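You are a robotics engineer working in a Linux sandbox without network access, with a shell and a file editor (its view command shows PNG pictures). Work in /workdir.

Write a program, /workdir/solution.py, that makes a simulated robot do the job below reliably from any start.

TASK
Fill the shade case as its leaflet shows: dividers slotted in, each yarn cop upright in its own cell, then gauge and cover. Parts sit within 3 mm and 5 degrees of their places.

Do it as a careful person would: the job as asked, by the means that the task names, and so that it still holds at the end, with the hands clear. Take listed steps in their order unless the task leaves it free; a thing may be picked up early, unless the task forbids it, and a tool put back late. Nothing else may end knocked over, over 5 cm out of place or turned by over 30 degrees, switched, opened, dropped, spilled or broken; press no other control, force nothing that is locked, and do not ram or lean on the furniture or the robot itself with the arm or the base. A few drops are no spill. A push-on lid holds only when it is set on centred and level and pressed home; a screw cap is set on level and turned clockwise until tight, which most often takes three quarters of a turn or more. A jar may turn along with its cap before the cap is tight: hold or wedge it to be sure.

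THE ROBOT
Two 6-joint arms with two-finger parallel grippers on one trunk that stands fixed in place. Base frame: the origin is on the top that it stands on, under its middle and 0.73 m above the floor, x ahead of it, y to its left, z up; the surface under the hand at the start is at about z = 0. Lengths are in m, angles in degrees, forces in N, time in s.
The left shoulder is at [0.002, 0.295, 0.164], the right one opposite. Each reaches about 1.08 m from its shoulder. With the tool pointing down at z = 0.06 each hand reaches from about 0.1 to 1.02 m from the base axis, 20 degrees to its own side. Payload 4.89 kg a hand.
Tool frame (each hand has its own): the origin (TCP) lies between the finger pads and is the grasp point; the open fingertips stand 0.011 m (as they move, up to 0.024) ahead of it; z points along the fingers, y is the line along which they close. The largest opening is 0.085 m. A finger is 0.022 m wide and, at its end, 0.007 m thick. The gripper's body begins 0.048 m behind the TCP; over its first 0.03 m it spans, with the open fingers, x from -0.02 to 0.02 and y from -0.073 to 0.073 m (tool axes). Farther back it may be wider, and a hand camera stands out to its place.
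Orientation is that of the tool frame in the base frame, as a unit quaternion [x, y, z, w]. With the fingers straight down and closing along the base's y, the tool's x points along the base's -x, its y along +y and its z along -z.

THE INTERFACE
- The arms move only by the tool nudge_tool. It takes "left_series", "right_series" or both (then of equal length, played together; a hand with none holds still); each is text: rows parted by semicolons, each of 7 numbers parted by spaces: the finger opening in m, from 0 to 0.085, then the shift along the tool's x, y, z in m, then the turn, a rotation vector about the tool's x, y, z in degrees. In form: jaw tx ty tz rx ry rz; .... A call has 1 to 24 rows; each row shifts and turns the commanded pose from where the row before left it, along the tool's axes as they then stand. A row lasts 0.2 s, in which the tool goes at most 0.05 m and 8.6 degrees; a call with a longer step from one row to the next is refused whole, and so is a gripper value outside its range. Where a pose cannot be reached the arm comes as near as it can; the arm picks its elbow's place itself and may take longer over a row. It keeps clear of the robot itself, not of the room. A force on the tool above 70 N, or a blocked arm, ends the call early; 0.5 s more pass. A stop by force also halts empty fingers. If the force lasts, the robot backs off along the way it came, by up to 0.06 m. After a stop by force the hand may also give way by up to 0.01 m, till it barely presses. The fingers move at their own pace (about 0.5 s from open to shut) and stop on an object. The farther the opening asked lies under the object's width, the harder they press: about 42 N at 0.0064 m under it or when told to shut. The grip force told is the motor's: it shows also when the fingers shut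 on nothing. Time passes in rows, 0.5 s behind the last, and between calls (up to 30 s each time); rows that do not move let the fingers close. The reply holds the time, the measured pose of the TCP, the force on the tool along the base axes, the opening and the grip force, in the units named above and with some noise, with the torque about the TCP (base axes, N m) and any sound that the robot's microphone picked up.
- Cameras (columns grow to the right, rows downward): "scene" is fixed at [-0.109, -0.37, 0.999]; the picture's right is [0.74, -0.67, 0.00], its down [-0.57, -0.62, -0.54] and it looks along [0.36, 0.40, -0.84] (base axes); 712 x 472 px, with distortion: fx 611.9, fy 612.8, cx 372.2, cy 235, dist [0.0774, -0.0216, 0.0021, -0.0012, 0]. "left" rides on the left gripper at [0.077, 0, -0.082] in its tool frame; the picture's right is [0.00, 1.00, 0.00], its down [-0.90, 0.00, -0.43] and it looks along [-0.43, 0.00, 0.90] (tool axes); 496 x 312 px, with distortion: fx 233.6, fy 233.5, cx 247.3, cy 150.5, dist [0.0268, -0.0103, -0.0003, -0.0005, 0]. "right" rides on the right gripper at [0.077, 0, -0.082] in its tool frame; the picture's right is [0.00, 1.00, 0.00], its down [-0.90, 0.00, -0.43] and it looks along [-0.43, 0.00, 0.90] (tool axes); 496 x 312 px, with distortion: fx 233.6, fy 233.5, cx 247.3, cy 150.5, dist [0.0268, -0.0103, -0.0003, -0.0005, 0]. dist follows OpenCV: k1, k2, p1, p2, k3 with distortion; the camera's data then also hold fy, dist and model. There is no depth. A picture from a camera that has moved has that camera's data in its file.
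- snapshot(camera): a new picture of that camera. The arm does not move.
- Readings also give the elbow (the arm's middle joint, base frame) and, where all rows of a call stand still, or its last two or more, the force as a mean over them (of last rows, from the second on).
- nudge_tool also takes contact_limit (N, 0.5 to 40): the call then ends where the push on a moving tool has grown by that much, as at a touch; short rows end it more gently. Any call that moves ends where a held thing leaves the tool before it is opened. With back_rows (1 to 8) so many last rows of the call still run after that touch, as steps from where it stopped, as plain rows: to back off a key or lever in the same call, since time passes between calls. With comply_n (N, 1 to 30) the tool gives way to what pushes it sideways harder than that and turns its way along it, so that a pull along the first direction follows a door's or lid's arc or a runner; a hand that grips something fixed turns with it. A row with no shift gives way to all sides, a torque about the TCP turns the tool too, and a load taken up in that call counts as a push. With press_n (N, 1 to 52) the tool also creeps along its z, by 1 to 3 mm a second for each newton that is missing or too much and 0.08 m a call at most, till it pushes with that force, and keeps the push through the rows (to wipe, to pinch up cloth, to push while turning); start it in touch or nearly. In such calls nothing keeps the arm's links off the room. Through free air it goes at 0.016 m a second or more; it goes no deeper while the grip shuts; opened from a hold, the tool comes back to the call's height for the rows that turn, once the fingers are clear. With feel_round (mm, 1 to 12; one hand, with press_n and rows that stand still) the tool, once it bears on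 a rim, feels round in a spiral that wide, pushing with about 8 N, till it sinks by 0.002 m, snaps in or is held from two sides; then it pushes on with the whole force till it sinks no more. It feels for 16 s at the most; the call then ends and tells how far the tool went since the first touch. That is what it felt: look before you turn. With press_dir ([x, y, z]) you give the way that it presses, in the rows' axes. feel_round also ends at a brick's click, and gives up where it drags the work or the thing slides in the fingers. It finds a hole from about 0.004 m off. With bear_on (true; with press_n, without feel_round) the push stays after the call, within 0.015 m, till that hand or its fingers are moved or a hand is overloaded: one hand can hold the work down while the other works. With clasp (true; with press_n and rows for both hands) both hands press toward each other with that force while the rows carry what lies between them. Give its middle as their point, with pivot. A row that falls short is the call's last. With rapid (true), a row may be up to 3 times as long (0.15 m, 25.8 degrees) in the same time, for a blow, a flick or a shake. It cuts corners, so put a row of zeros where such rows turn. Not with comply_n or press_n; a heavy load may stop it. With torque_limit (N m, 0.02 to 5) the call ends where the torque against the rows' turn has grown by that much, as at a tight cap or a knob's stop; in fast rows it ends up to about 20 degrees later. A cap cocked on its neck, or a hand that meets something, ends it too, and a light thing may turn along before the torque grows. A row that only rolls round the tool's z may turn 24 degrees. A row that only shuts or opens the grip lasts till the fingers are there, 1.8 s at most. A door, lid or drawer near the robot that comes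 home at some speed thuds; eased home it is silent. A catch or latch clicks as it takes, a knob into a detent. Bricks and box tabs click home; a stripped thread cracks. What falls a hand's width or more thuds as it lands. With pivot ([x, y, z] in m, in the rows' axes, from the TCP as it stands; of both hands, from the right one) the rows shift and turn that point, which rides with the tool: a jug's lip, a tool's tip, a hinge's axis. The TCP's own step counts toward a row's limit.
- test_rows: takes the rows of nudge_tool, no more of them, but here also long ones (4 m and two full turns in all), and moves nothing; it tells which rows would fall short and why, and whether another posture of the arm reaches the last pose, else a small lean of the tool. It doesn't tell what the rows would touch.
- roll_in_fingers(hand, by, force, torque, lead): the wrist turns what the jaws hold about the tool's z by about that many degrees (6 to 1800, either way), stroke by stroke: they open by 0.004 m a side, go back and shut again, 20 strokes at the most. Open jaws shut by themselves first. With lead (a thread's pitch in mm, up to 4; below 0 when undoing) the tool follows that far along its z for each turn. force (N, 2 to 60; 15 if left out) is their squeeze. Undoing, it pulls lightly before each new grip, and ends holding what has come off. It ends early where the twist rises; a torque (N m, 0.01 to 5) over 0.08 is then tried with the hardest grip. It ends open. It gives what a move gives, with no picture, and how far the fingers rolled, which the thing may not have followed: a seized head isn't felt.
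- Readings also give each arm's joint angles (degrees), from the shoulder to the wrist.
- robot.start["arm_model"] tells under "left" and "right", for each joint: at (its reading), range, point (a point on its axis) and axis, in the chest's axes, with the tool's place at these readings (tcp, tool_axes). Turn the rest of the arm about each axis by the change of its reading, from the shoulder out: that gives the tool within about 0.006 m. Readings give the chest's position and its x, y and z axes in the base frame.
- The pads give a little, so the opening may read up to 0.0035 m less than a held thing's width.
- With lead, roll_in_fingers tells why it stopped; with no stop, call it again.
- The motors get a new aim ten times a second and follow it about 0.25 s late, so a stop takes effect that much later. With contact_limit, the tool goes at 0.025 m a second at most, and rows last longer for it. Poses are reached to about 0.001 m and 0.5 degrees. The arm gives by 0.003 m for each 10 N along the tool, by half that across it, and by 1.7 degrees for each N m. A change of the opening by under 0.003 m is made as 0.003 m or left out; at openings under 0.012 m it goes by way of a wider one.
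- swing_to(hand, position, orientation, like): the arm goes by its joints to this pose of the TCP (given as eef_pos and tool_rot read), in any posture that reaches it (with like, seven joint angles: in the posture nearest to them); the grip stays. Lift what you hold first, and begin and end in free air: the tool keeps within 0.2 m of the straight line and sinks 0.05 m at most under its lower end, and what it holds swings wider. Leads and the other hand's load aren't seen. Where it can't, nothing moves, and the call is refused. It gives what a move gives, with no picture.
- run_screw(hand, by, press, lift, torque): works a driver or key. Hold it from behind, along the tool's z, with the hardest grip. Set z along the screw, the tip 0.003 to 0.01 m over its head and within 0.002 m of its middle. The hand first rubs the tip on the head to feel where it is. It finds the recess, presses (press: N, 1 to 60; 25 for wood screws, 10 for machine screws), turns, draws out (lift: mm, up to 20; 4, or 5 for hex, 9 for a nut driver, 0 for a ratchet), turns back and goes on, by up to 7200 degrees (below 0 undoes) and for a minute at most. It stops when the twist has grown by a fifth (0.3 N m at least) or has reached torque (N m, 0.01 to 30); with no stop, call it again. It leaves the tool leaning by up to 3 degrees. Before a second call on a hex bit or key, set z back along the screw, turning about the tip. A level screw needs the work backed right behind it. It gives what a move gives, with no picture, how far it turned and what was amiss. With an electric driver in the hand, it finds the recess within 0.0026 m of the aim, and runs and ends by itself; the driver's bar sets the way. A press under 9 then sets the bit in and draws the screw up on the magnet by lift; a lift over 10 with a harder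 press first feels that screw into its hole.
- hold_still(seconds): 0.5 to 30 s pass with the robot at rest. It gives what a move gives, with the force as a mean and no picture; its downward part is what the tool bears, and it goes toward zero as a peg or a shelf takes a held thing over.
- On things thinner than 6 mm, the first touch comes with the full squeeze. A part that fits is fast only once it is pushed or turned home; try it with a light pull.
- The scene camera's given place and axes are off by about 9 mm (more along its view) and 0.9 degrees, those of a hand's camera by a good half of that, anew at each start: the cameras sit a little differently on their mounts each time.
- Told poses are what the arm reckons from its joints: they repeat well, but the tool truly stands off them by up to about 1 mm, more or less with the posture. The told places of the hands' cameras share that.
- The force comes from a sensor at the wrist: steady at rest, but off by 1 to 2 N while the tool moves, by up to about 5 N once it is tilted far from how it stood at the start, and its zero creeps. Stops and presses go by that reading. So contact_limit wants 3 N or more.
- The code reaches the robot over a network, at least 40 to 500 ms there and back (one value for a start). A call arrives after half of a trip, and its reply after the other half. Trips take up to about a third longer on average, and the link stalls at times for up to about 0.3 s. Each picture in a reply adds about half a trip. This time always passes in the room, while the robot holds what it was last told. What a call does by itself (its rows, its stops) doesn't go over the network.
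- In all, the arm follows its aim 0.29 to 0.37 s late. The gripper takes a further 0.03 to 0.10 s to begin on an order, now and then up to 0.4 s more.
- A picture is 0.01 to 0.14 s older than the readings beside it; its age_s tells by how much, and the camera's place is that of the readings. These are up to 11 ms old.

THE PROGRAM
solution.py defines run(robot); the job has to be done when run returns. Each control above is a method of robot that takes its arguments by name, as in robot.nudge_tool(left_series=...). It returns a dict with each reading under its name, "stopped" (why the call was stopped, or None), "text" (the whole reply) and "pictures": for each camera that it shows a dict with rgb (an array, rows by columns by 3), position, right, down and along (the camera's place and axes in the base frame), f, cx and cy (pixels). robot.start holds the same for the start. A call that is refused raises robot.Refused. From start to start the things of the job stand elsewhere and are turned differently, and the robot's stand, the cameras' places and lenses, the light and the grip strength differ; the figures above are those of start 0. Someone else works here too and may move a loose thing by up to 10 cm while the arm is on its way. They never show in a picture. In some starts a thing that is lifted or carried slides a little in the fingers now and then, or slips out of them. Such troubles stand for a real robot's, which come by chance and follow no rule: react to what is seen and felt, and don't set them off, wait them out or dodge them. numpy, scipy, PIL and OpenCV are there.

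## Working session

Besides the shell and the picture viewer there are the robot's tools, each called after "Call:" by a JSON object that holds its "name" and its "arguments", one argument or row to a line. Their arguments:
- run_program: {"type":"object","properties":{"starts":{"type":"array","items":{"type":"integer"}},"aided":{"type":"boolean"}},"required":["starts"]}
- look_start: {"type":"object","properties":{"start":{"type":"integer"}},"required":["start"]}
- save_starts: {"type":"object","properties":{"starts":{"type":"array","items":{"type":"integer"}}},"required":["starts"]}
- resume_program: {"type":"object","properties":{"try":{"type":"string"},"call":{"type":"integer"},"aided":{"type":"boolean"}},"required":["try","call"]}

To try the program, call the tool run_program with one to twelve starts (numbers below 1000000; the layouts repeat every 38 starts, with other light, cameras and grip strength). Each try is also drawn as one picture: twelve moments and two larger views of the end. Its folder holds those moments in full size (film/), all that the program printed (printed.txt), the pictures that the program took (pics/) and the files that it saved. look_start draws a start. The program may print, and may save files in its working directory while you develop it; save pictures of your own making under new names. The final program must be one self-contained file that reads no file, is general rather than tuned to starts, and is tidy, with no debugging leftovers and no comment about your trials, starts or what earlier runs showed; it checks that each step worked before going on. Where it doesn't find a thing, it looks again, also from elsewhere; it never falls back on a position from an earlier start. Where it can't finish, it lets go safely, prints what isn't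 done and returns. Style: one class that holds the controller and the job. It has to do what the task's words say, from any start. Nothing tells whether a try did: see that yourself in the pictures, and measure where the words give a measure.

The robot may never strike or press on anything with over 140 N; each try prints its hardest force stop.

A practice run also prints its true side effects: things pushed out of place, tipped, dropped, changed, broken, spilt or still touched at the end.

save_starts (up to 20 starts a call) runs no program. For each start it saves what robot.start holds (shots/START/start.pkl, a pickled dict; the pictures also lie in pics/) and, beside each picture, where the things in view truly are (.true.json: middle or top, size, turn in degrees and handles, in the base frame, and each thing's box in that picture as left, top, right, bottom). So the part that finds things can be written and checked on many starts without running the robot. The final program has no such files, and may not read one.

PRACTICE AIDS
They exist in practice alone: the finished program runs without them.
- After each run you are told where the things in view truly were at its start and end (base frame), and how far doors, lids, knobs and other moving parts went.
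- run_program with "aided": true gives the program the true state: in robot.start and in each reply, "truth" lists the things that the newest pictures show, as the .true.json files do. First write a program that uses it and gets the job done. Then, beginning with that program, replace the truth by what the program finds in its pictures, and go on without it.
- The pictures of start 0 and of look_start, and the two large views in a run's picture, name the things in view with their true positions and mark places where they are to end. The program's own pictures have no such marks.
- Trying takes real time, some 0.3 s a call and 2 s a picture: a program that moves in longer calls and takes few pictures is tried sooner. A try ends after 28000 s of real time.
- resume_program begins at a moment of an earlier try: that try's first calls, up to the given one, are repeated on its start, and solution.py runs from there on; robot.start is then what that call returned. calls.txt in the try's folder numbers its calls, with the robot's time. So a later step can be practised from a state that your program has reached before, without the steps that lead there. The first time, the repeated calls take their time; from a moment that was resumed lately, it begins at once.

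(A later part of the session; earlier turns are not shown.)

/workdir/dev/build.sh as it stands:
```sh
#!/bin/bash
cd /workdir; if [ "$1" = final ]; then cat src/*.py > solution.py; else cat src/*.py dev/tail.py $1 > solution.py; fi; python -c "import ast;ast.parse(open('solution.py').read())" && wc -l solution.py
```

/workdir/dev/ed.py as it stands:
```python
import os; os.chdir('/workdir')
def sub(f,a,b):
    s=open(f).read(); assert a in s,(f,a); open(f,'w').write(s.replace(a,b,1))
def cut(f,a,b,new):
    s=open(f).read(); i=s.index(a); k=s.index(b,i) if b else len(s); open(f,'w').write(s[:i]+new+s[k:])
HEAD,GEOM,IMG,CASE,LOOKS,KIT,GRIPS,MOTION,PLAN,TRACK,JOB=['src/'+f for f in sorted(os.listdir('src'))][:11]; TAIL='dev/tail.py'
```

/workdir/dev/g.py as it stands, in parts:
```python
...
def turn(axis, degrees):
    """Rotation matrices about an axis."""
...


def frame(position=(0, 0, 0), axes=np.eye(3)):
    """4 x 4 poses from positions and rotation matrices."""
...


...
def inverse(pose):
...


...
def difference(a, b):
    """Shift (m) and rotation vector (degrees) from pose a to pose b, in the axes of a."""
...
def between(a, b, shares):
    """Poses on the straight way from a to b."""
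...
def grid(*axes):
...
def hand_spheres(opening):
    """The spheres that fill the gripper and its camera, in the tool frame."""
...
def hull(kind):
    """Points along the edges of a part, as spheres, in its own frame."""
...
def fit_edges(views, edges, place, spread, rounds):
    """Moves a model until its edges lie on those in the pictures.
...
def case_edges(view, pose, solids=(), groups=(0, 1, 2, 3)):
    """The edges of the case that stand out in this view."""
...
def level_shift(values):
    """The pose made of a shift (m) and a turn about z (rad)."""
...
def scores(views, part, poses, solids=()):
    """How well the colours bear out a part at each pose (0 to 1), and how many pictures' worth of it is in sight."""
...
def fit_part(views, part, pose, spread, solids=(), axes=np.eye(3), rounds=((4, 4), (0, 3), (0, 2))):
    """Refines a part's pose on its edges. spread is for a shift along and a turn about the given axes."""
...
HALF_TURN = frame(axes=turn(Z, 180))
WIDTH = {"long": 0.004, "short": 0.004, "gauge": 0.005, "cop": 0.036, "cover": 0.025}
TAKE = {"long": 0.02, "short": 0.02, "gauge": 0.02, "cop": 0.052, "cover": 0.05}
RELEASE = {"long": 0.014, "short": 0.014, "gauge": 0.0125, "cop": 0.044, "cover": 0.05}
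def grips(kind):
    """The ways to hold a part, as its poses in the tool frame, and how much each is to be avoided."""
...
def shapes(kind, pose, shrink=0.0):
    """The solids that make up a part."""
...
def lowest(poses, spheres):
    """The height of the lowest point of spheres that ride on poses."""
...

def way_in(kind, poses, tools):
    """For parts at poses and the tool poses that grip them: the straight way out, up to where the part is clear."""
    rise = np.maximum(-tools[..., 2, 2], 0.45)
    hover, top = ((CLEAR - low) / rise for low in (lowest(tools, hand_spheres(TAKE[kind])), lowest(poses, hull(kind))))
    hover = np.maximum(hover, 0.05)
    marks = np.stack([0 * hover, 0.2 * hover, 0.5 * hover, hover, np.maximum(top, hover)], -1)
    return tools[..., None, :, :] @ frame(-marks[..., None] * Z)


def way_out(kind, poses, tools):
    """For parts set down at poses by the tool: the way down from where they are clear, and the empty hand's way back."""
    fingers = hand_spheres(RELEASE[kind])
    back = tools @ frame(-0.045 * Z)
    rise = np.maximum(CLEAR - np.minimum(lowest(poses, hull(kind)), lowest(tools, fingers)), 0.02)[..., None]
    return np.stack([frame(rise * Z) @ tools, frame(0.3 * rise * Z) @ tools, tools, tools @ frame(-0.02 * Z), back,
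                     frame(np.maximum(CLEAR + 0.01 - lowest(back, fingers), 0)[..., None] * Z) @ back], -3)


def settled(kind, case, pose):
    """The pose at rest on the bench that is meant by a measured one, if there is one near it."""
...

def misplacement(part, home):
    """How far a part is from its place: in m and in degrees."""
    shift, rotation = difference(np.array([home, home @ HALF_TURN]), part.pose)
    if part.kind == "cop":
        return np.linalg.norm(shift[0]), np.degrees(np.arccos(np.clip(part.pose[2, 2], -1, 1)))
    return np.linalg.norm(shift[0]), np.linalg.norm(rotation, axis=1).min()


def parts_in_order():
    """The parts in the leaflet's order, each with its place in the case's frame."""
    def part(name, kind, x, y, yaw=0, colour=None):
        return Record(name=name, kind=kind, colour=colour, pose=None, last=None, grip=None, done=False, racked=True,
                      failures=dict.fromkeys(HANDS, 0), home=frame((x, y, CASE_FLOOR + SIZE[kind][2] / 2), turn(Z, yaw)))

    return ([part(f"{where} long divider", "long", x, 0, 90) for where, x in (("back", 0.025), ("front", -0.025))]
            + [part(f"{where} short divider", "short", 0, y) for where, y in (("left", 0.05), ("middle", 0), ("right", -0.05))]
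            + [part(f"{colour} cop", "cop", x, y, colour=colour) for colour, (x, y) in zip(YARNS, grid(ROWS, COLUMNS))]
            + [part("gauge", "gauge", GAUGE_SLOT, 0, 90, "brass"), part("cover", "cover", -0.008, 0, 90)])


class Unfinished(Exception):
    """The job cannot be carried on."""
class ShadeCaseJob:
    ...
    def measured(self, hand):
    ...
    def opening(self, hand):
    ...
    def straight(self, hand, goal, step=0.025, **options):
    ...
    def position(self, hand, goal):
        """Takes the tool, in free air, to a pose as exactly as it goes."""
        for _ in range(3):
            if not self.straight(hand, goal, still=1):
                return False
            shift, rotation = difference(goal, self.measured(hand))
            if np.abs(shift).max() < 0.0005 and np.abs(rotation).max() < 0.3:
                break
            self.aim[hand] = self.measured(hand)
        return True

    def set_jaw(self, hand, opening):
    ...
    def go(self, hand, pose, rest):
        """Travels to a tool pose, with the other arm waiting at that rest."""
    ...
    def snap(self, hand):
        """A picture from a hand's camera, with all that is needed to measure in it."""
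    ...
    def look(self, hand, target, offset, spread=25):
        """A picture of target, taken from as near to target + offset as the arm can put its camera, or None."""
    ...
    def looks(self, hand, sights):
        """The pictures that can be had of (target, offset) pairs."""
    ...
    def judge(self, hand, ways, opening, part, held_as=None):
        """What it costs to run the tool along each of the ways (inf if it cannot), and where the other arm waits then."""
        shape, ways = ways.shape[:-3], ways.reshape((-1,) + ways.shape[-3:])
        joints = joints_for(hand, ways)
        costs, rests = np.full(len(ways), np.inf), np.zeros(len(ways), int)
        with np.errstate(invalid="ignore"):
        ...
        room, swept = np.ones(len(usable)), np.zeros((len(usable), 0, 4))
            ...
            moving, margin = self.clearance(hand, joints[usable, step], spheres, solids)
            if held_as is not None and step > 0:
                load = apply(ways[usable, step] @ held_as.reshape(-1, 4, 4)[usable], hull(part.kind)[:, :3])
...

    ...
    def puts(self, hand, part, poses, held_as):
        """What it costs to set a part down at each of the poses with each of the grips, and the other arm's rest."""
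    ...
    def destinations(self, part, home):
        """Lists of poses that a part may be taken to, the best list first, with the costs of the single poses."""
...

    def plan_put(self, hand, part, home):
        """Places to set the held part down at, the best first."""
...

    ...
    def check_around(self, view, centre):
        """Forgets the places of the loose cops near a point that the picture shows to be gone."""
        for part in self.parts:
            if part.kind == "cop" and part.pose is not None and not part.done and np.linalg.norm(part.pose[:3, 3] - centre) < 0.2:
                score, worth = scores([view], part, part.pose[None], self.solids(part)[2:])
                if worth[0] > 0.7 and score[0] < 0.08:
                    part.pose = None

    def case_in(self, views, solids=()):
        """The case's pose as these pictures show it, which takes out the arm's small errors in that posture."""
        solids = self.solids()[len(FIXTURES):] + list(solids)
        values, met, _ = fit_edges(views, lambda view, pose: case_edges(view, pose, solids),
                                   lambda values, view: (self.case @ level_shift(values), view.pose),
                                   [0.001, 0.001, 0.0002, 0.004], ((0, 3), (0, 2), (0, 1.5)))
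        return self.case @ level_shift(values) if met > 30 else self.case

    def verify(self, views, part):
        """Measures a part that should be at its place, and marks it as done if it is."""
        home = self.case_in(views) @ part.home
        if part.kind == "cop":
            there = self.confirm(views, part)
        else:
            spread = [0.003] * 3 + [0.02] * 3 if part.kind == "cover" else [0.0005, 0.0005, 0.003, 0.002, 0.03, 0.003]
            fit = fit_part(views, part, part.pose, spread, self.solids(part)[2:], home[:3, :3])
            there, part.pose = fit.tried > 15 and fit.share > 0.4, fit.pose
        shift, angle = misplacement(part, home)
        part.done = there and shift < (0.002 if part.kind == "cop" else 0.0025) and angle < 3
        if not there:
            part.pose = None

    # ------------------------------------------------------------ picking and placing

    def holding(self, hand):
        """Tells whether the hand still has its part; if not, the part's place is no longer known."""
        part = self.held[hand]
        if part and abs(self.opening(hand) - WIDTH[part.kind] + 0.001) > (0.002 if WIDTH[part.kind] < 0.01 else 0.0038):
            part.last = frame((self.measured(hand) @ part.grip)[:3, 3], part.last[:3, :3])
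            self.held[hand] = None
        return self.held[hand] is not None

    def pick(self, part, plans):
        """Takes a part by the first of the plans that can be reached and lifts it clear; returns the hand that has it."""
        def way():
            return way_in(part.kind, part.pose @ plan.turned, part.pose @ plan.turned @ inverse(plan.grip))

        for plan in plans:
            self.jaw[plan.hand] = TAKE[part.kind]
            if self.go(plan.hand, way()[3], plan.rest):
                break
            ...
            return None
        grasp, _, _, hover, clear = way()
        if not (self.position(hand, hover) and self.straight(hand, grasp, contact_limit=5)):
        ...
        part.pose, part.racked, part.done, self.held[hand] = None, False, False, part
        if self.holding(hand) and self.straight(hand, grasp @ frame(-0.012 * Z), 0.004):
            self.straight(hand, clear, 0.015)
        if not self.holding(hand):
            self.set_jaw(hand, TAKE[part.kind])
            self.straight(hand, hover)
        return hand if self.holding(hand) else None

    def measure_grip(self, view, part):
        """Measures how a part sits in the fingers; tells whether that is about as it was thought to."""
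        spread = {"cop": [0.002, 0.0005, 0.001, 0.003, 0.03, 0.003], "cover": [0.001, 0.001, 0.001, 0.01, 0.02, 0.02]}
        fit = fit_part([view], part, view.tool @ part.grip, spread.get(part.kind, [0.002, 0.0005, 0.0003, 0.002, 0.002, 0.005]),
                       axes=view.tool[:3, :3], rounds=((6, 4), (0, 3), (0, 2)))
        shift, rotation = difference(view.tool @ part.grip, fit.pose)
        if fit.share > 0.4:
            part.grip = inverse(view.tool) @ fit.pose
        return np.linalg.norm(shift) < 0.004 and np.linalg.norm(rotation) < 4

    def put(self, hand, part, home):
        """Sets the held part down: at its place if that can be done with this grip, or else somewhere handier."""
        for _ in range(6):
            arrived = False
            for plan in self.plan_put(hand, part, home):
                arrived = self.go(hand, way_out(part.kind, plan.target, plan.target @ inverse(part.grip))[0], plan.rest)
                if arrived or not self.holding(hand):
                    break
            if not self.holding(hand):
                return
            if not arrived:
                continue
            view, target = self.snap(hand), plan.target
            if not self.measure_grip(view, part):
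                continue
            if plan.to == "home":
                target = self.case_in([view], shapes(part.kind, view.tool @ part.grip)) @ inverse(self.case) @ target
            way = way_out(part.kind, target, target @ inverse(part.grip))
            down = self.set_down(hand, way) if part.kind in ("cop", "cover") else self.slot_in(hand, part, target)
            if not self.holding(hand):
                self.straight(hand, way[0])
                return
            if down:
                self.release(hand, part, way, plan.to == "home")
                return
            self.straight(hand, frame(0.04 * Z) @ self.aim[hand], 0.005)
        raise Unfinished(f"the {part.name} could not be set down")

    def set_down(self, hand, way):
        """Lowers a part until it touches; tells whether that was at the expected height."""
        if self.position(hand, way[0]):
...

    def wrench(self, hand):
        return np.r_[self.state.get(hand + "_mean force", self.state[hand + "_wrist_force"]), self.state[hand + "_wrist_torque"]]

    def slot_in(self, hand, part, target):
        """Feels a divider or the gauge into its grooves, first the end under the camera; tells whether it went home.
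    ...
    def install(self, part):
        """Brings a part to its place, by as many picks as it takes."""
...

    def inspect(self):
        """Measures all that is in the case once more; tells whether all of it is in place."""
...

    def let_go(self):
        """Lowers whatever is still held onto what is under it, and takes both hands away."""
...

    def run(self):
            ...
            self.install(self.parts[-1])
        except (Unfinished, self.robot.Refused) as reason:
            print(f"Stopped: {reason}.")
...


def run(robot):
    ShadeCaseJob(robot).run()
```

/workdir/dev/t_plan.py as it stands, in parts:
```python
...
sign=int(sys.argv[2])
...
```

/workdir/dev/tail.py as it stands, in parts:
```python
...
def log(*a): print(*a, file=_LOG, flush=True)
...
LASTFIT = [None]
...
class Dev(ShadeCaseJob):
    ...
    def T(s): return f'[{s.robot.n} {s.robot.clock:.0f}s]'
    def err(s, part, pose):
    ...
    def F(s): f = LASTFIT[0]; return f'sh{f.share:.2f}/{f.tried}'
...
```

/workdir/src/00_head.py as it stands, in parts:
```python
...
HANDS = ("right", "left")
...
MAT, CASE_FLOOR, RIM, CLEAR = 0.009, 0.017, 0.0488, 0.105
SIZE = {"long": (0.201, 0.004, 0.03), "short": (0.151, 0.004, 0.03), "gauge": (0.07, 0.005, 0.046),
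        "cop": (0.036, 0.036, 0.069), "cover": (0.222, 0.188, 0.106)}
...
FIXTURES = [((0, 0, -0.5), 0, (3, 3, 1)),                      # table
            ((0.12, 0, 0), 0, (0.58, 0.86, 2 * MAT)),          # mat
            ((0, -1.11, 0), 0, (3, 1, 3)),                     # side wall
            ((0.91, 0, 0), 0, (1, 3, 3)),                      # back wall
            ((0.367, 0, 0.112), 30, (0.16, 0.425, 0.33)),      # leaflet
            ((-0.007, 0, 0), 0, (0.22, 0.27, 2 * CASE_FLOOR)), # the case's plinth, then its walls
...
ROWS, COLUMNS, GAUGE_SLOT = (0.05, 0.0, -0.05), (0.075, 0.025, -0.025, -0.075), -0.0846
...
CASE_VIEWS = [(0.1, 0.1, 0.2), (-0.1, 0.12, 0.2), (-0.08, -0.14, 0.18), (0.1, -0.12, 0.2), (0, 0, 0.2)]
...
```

```bash
cd /workdir/dev; python - <<'E'
from ed import *
cut(GRIPS,'def way_in(','def way_out(','''def way_in(kind, poses, tools):
    """For parts at poses and the tool poses that grip them: the way in along the fingers, then up until all is clear."""
    low = lowest(tools, hand_spheres(TAKE[kind]))
    hover = np.maximum((CLEAR - low) / np.maximum(-tools[..., 2, 2], 0.45), 0.05)[..., None]
    rise = np.maximum(CLEAR - np.minimum(lowest(poses, hull(kind)), low), 0.02)[..., None]
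    return np.stack([tools @ frame(-share * hover * Z) for share in (1, 0.5, 0.2, 0)]
                    + [frame(share * rise * Z) @ tools for share in (0.3, 1)], -3)


''')
cut(GRIPS,'def misplacement(','def parts_in_order','')
sub(PLAN,"if held_as is not None and step > 0:","if held_as is not None and step > 3:")
cut(TRACK,'    def case_in(',None,'''    def case_in(self, views, solids=()):
        """The case's pose as these pictures show it, which takes out the arm's small errors in that posture."""
        solids = self.solids()[len(FIXTURES):] + list(solids)
        values, met, _ = fit_edges(views, lambda view, pose: case_edges(view, pose, solids),
                                   lambda values, view: (self.case @ level_shift(values), view.pose),
                                   [0.001, 0.001, 0.0002, 0.004], ((0, 3), (0, 2), (0, 1.5)))
        return self.case @ level_shift(values) if met > 30 else self.case

    def verify(self, part):
        """Looks at a divider, the gauge or the cover at its place, and marks it as done if it is all the way down."""
        across = part.pose[:3, 1] * np.sign(part.pose[:3, 1] @ (-1, -1, 0))
        spread = [0.003] * 3 + [0.02] * 3 if part.kind == "cover" else [0.001, 0.0005, 0.004, 0.002, 0.03, 0.003]
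        views = []
        for side in (1, -1):
            offset = side * 0.12 * across + (0.26 if part.kind == "cover" else 0.19) * Z
            view = self.look("right", part.pose[:3, 3], offset) or self.look("left", part.pose[:3, 3], offset)
            views += [view] if view else []
            if views:
                home = self.case_in(views) @ part.home
                fit = fit_part(views, part, part.pose, spread, self.solids(part)[2:], home[:3, :3])
                there = fit.tried > 15 and fit.share > 0.45
                if there and fit.pose[2, 3] - home[2, 3] < 0.002 and fit.pose[2, 2] > np.cos(np.radians(2)):
                    part.done = True
                    return
        part.pose = fit.pose if views and there else None

    def measure_cops(self):
        """How far each cop stands from the middle of its cell, or None where its tip is not seen there."""
        views = self.looks("right", [(self.case[:3, 3] + 0.06 * Z, offset) for offset in CASE_VIEWS])
        if len(views) < 3:
            raise Unfinished("the case could not be looked over")
        self.case, offsets = self.case_in(views), {}
        for part in self.parts:
            if part.kind == "cop":
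                home = self.case @ part.home
                fit = fit_part(views, part, home, [0.003, 0.003, 0.0002, 0.001, 0.001, 0.01], self.solids(part)[2:],
                               rounds=((3, 3), (0, 2), (0, 1.5)))
                seen = fit.tried > 15 and fit.share > 0.5
                part.pose, offsets[part.name] = (fit.pose, (fit.pose - home)[:3, 3]) if seen else (home, None)
        return offsets
''')
sub(JOB,"self.go(plan.hand, way()[3], plan.rest)","self.go(plan.hand, way()[0], plan.rest)")
sub(JOB,"grasp, _, _, hover, clear = way()","hover, _, _, grasp, _, clear = way()")
sub(JOB,"self.straight(hand, grasp @ frame(-0.012 * Z), 0.004):","self.straight(hand, frame(0.012 * Z) @ grasp, 0.004):")
sub(JOB,'''            self.set_jaw(hand, TAKE[part.kind])
            self.straight(hand, hover)
        return''','''            self.set_jaw(hand, TAKE[part.kind])
            self.straight(hand, clear)
        return''')
cut(JOB,'    def measure_grip(','    def wrench(','''    def measure_grip(self, view, part):
        """Measures how a part sits in the fingers; tells whether that is about as it was thought to."""
        def measure(pose):
            return fit_part([view], part, pose, spread, axes=view.tool[:3, :3], rounds=((6, 4), (0, 3), (0, 2)))

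        spread = {"cop": [0.002, 0.0005, 0.001, 0.003, 0.03, 0.003],
                  "cover": [0.001, 0.001, 0.001, 0.01, 0.02, 0.02]}.get(part.kind, [0.002, 0.0005, 0.0003, 0.002, 0.002, 0.005])
        expected = view.tool @ part.grip
        fit = measure(expected)
        if part.kind == "cop" and fit.share < 0.65:
            slides = grid(np.arange(-0.008, 0.009, 0.004), [0], np.arange(-0.004, 0.017, 0.004), np.arange(-45, 46, 7.5))
            poses = view.tool @ frame(slides[:, :3] + 0.012 * Z, turn(Y, slides[:, 3])) @ frame(-0.012 * Z) @ part.grip
            slid = measure(poses[scores([view], part, poses)[0].argmax()])
            fit = slid if slid.tried > 15 and slid.share > max(fit.share + 0.15, 0.6) else fit
        if fit.share > 0.45:
            part.grip = inverse(view.tool) @ fit.pose
        shift, rotation = difference(expected, view.tool @ part.grip)
        return np.linalg.norm(shift) < 0.004 and np.linalg.norm(rotation) < 4

    def carry(self, hand, part, plans):
        """Takes the held part over the first of the planned places that can be reached, and returns that plan."""
        for plan in plans:
            if self.holding(hand) and self.go(hand, way_out(part.kind, plan.target, plan.target @ inverse(part.grip))[0], plan.rest):
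                return plan if self.holding(hand) else None
        return None

    def put(self, hand, part, home):
        """Sets the held part down: at its place if that can be done with this grip, or else somewhere handier."""
        for attempt in range(8):
            plan = self.carry(hand, part, self.plan_put(hand, part, home and attempt < 4))
            view = self.snap(hand) if plan else None
            if not self.holding(hand):
                return
            if not (plan and self.measure_grip(view, part)):
                continue
            target = plan.target
            if plan.to == "home":
                seen = self.case_in([view], shapes(part.kind, view.tool @ part.grip))
                target = between(self.case, seen, [0.5])[0] @ inverse(self.case) @ target
            way = way_out(part.kind, target, target @ inverse(part.grip))
            down = self.slot_in(hand, part, target) if part.kind in PLATES else self.set_down(hand, way)
            if self.holding(hand) and (down or plan.to != "home"):
                self.release(hand, part, way)
                if plan.to == "home" and part.kind == "cop":
                    part.done = True
                elif plan.to == "home":
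                    self.verify(part)
                return
            self.straight(hand, frame((way[0] - self.aim[hand])[2, 3] * Z) @ self.aim[hand], 0.006)
            if part.kind in PLATES and self.holding(hand):
                self.level(hand, part)
            if not self.holding(hand):
                return
        raise Unfinished(f"the {part.name} could not be set down")

    def set_down(self, hand, way):
        """Lowers a part until it touches; tells whether that was at the expected height."""
        if self.position(hand, way[0]):
            self.straight(hand, frame(-0.005 * Z) @ way[2], contact_limit=4)
        return self.measured(hand)[2, 3] - way[2][2, 3] < 0.006

    def release(self, hand, part, way):
        """Lets go of a part that has been set down and draws the hand back."""
        part.pose = part.last = self.measured(hand) @ part.grip
        if part.kind == "cop":
            part.pose = part.last = settled("cop", self.case, part.pose)
        self.held[hand] = None
        self.set_jaw(hand, RELEASE[part.kind])
        shift = frame((self.aim[hand] - way[2])[:3, 3])
        for pose, step in zip(way[3:], (0.007, 0.015, 0.025)):
            self.straight(hand, shift @ pose, step)

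    def level(self, hand, part):
        """Presses the lower edge of a divider or the gauge on the case's front wall, which squares it in the fingers."""
        place = frame((GAUGE_SLOT, 0.068 * (part.kind == "gauge"), RIM + SIZE[part.kind][2] / 2), turn(Z, 90))
        plan = self.carry(hand, part, self.ranked(hand, part, "wall", self.case @ place @ np.array([np.eye(4), HALF_TURN]), 0))
        if plan:
            tool = plan.target @ inverse(part.grip)
            self.straight(hand, frame(-0.008 * Z) @ tool, contact_limit=14)
            part.grip = inverse(frame((self.measured(hand) - tool)[2, 3] * Z) @ tool) @ plan.target
            self.straight(hand, way_out(part.kind, plan.target, tool)[0], 0.015)

''')
sub(GRIPS,'WIDTH =','PLATES = ("long", "short", "gauge")\nWIDTH =')
cut(PLAN,'    def plan_put(',None,'''    def ranked(self, hand, part, name, poses, costs):
        """The best of the poses to set the held part down at, as plans."""
        more, rests = self.puts(hand, part, poses, part.grip)
        costs = costs + more
        return [Record(cost=costs[k], to=name, target=poses[k], rest=rests[k]) for k in np.argsort(costs)[:5] if np.isfinite(costs[k])]

    def plan_put(self, hand, part, home):
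        """Places to set the held part down at, the best first."""
        plans = []
        for destination in self.destinations(part, home):
            plans += self.ranked(hand, part, *destination)
            if any(plan.cost < 4 for plan in plans):
                break
        return sorted(plans, key=lambda plan: plan.cost)
''')
cut(JOB,'    def inspect(','    def let_go(','''    def pinch(self, part, goal, yaw):
        """Closes the fingers on a cop in its cell, which slides it to the goal that way; tells whether a cop was felt."""
        poses, held_as = goal @ frame(axes=turn(Z, yaw + np.array([0, 180]))), grips("cop")[0][0]
        for hand in HANDS:
            costs, rests = self.judge(hand, way_in("cop", poses, poses @ inverse(held_as)), TAKE["cop"], part)
            for index in np.argsort(costs):
                hover, _, _, grasp, _, _ = way_in("cop", poses[index], poses[index] @ inverse(held_as))
                self.jaw[hand] = TAKE["cop"]
                if np.isfinite(costs[index]) and self.go(hand, hover, rests[index]):
                    felt = False
                    if self.straight(hand, grasp, contact_limit=5) and self.position(hand, grasp):
                        self.set_jaw(hand, WIDTH["cop"] - 0.006)
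                        felt = self.opening(hand) > WIDTH["cop"] - 0.003
                        self.set_jaw(hand, TAKE["cop"])
                    self.straight(hand, hover, 0.015)
                    return felt
        return False

    def true_up(self):
        """Measures the cops in the case and slides those that are off to the middles of their cells, until none is."""
        felt = set()
        for attempt in range(5):
            offsets = self.measure_cops()
            cops = [part for part in self.parts if part.kind == "cop" and (
                part.name not in felt if offsets[part.name] is None else np.linalg.norm(offsets[part.name]) > 0.0018)]
            if not cops:
                return
            for yaw in (45, 135):
                for part in cops:
                    offset = offsets[part.name]
                    if part.done and (offset is None or abs(offset @ turn(Z, yaw) @ Y) > 0.0008):
                        beyond = -0.5 * offset if offset is not None and part.name in felt else np.zeros(3)
                        part.done = self.pinch(part, frame(beyond) @ self.case @ part.home, yaw)
            felt |= {part.name for part in cops if part.done}
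            for part in cops:
                if not part.done:
                    part.pose = None
            for part in cops:
                self.install(part)
        print("Some cops may stand a little off the middles of their cells.")

''')
cut(JOB,'''            for _ in range(3):
                for part in self.parts[:-1]:''','''        except (Unfinished''','''            for part in self.parts:
                if part.kind in ("gauge", "cover"):
                    self.true_up()
                self.install(part)
''')
cut(TAIL,'    def verify(','def run(robot)','''    def verify(s, part):
        super().verify(part); p = LASTFIT[0].pose
        log(f'   verify v{s.nview}', part.name, bool(part.done), s.F(), (p - s.case @ part.home)[:3, 3] * 1e3, s.err(part, p))
    def measure_cops(s):
        c = s.case; o = super().measure_cops()
        log(s.T(), f'MEASURE v{s.nview} case', (s.case - c)[:2, 3] * 1e3, *[f'{k[:3]} ' + ('None' if v is None else f'{v[0] * 1e3:.1f},{v[1] * 1e3:.1f}') for k, v in o.items()]); return o
    def pinch(s, part, goal, yaw):
        r = super().pinch(part, goal, yaw); log('   pinch', part.name, yaw, bool(r)); return r
    def level(s, hand, part):
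        g = part.grip; super().level(hand, part); log('   LEVEL', (part.grip - g)[:3, 3] * 1e3)
    def holding(s, hand):
        p = s.held[hand]; r = super().holding(hand)
        if p and not r: log(s.T(), 'LOST', p.name, f'w{s.opening(hand) * 1e3:.1f} at', p.last[:3, 3] * 1e3)
        return r
''')
E
cd ..; dev/build.sh; cd dev; time python t_plan.py "[0,5,14,15]" 1 2>&1 | tail -12
```

```text
1718 solution.py
15 795 ['teal(0.13,-0.23,lie) NONE']
Counter({'rhome': 62, 'lhome': 9, 'rlay': 4, 'llay': 2}) 66.21193385124207
real	1m6.736s
user	1m5.434s
sys	0m0.973s
```

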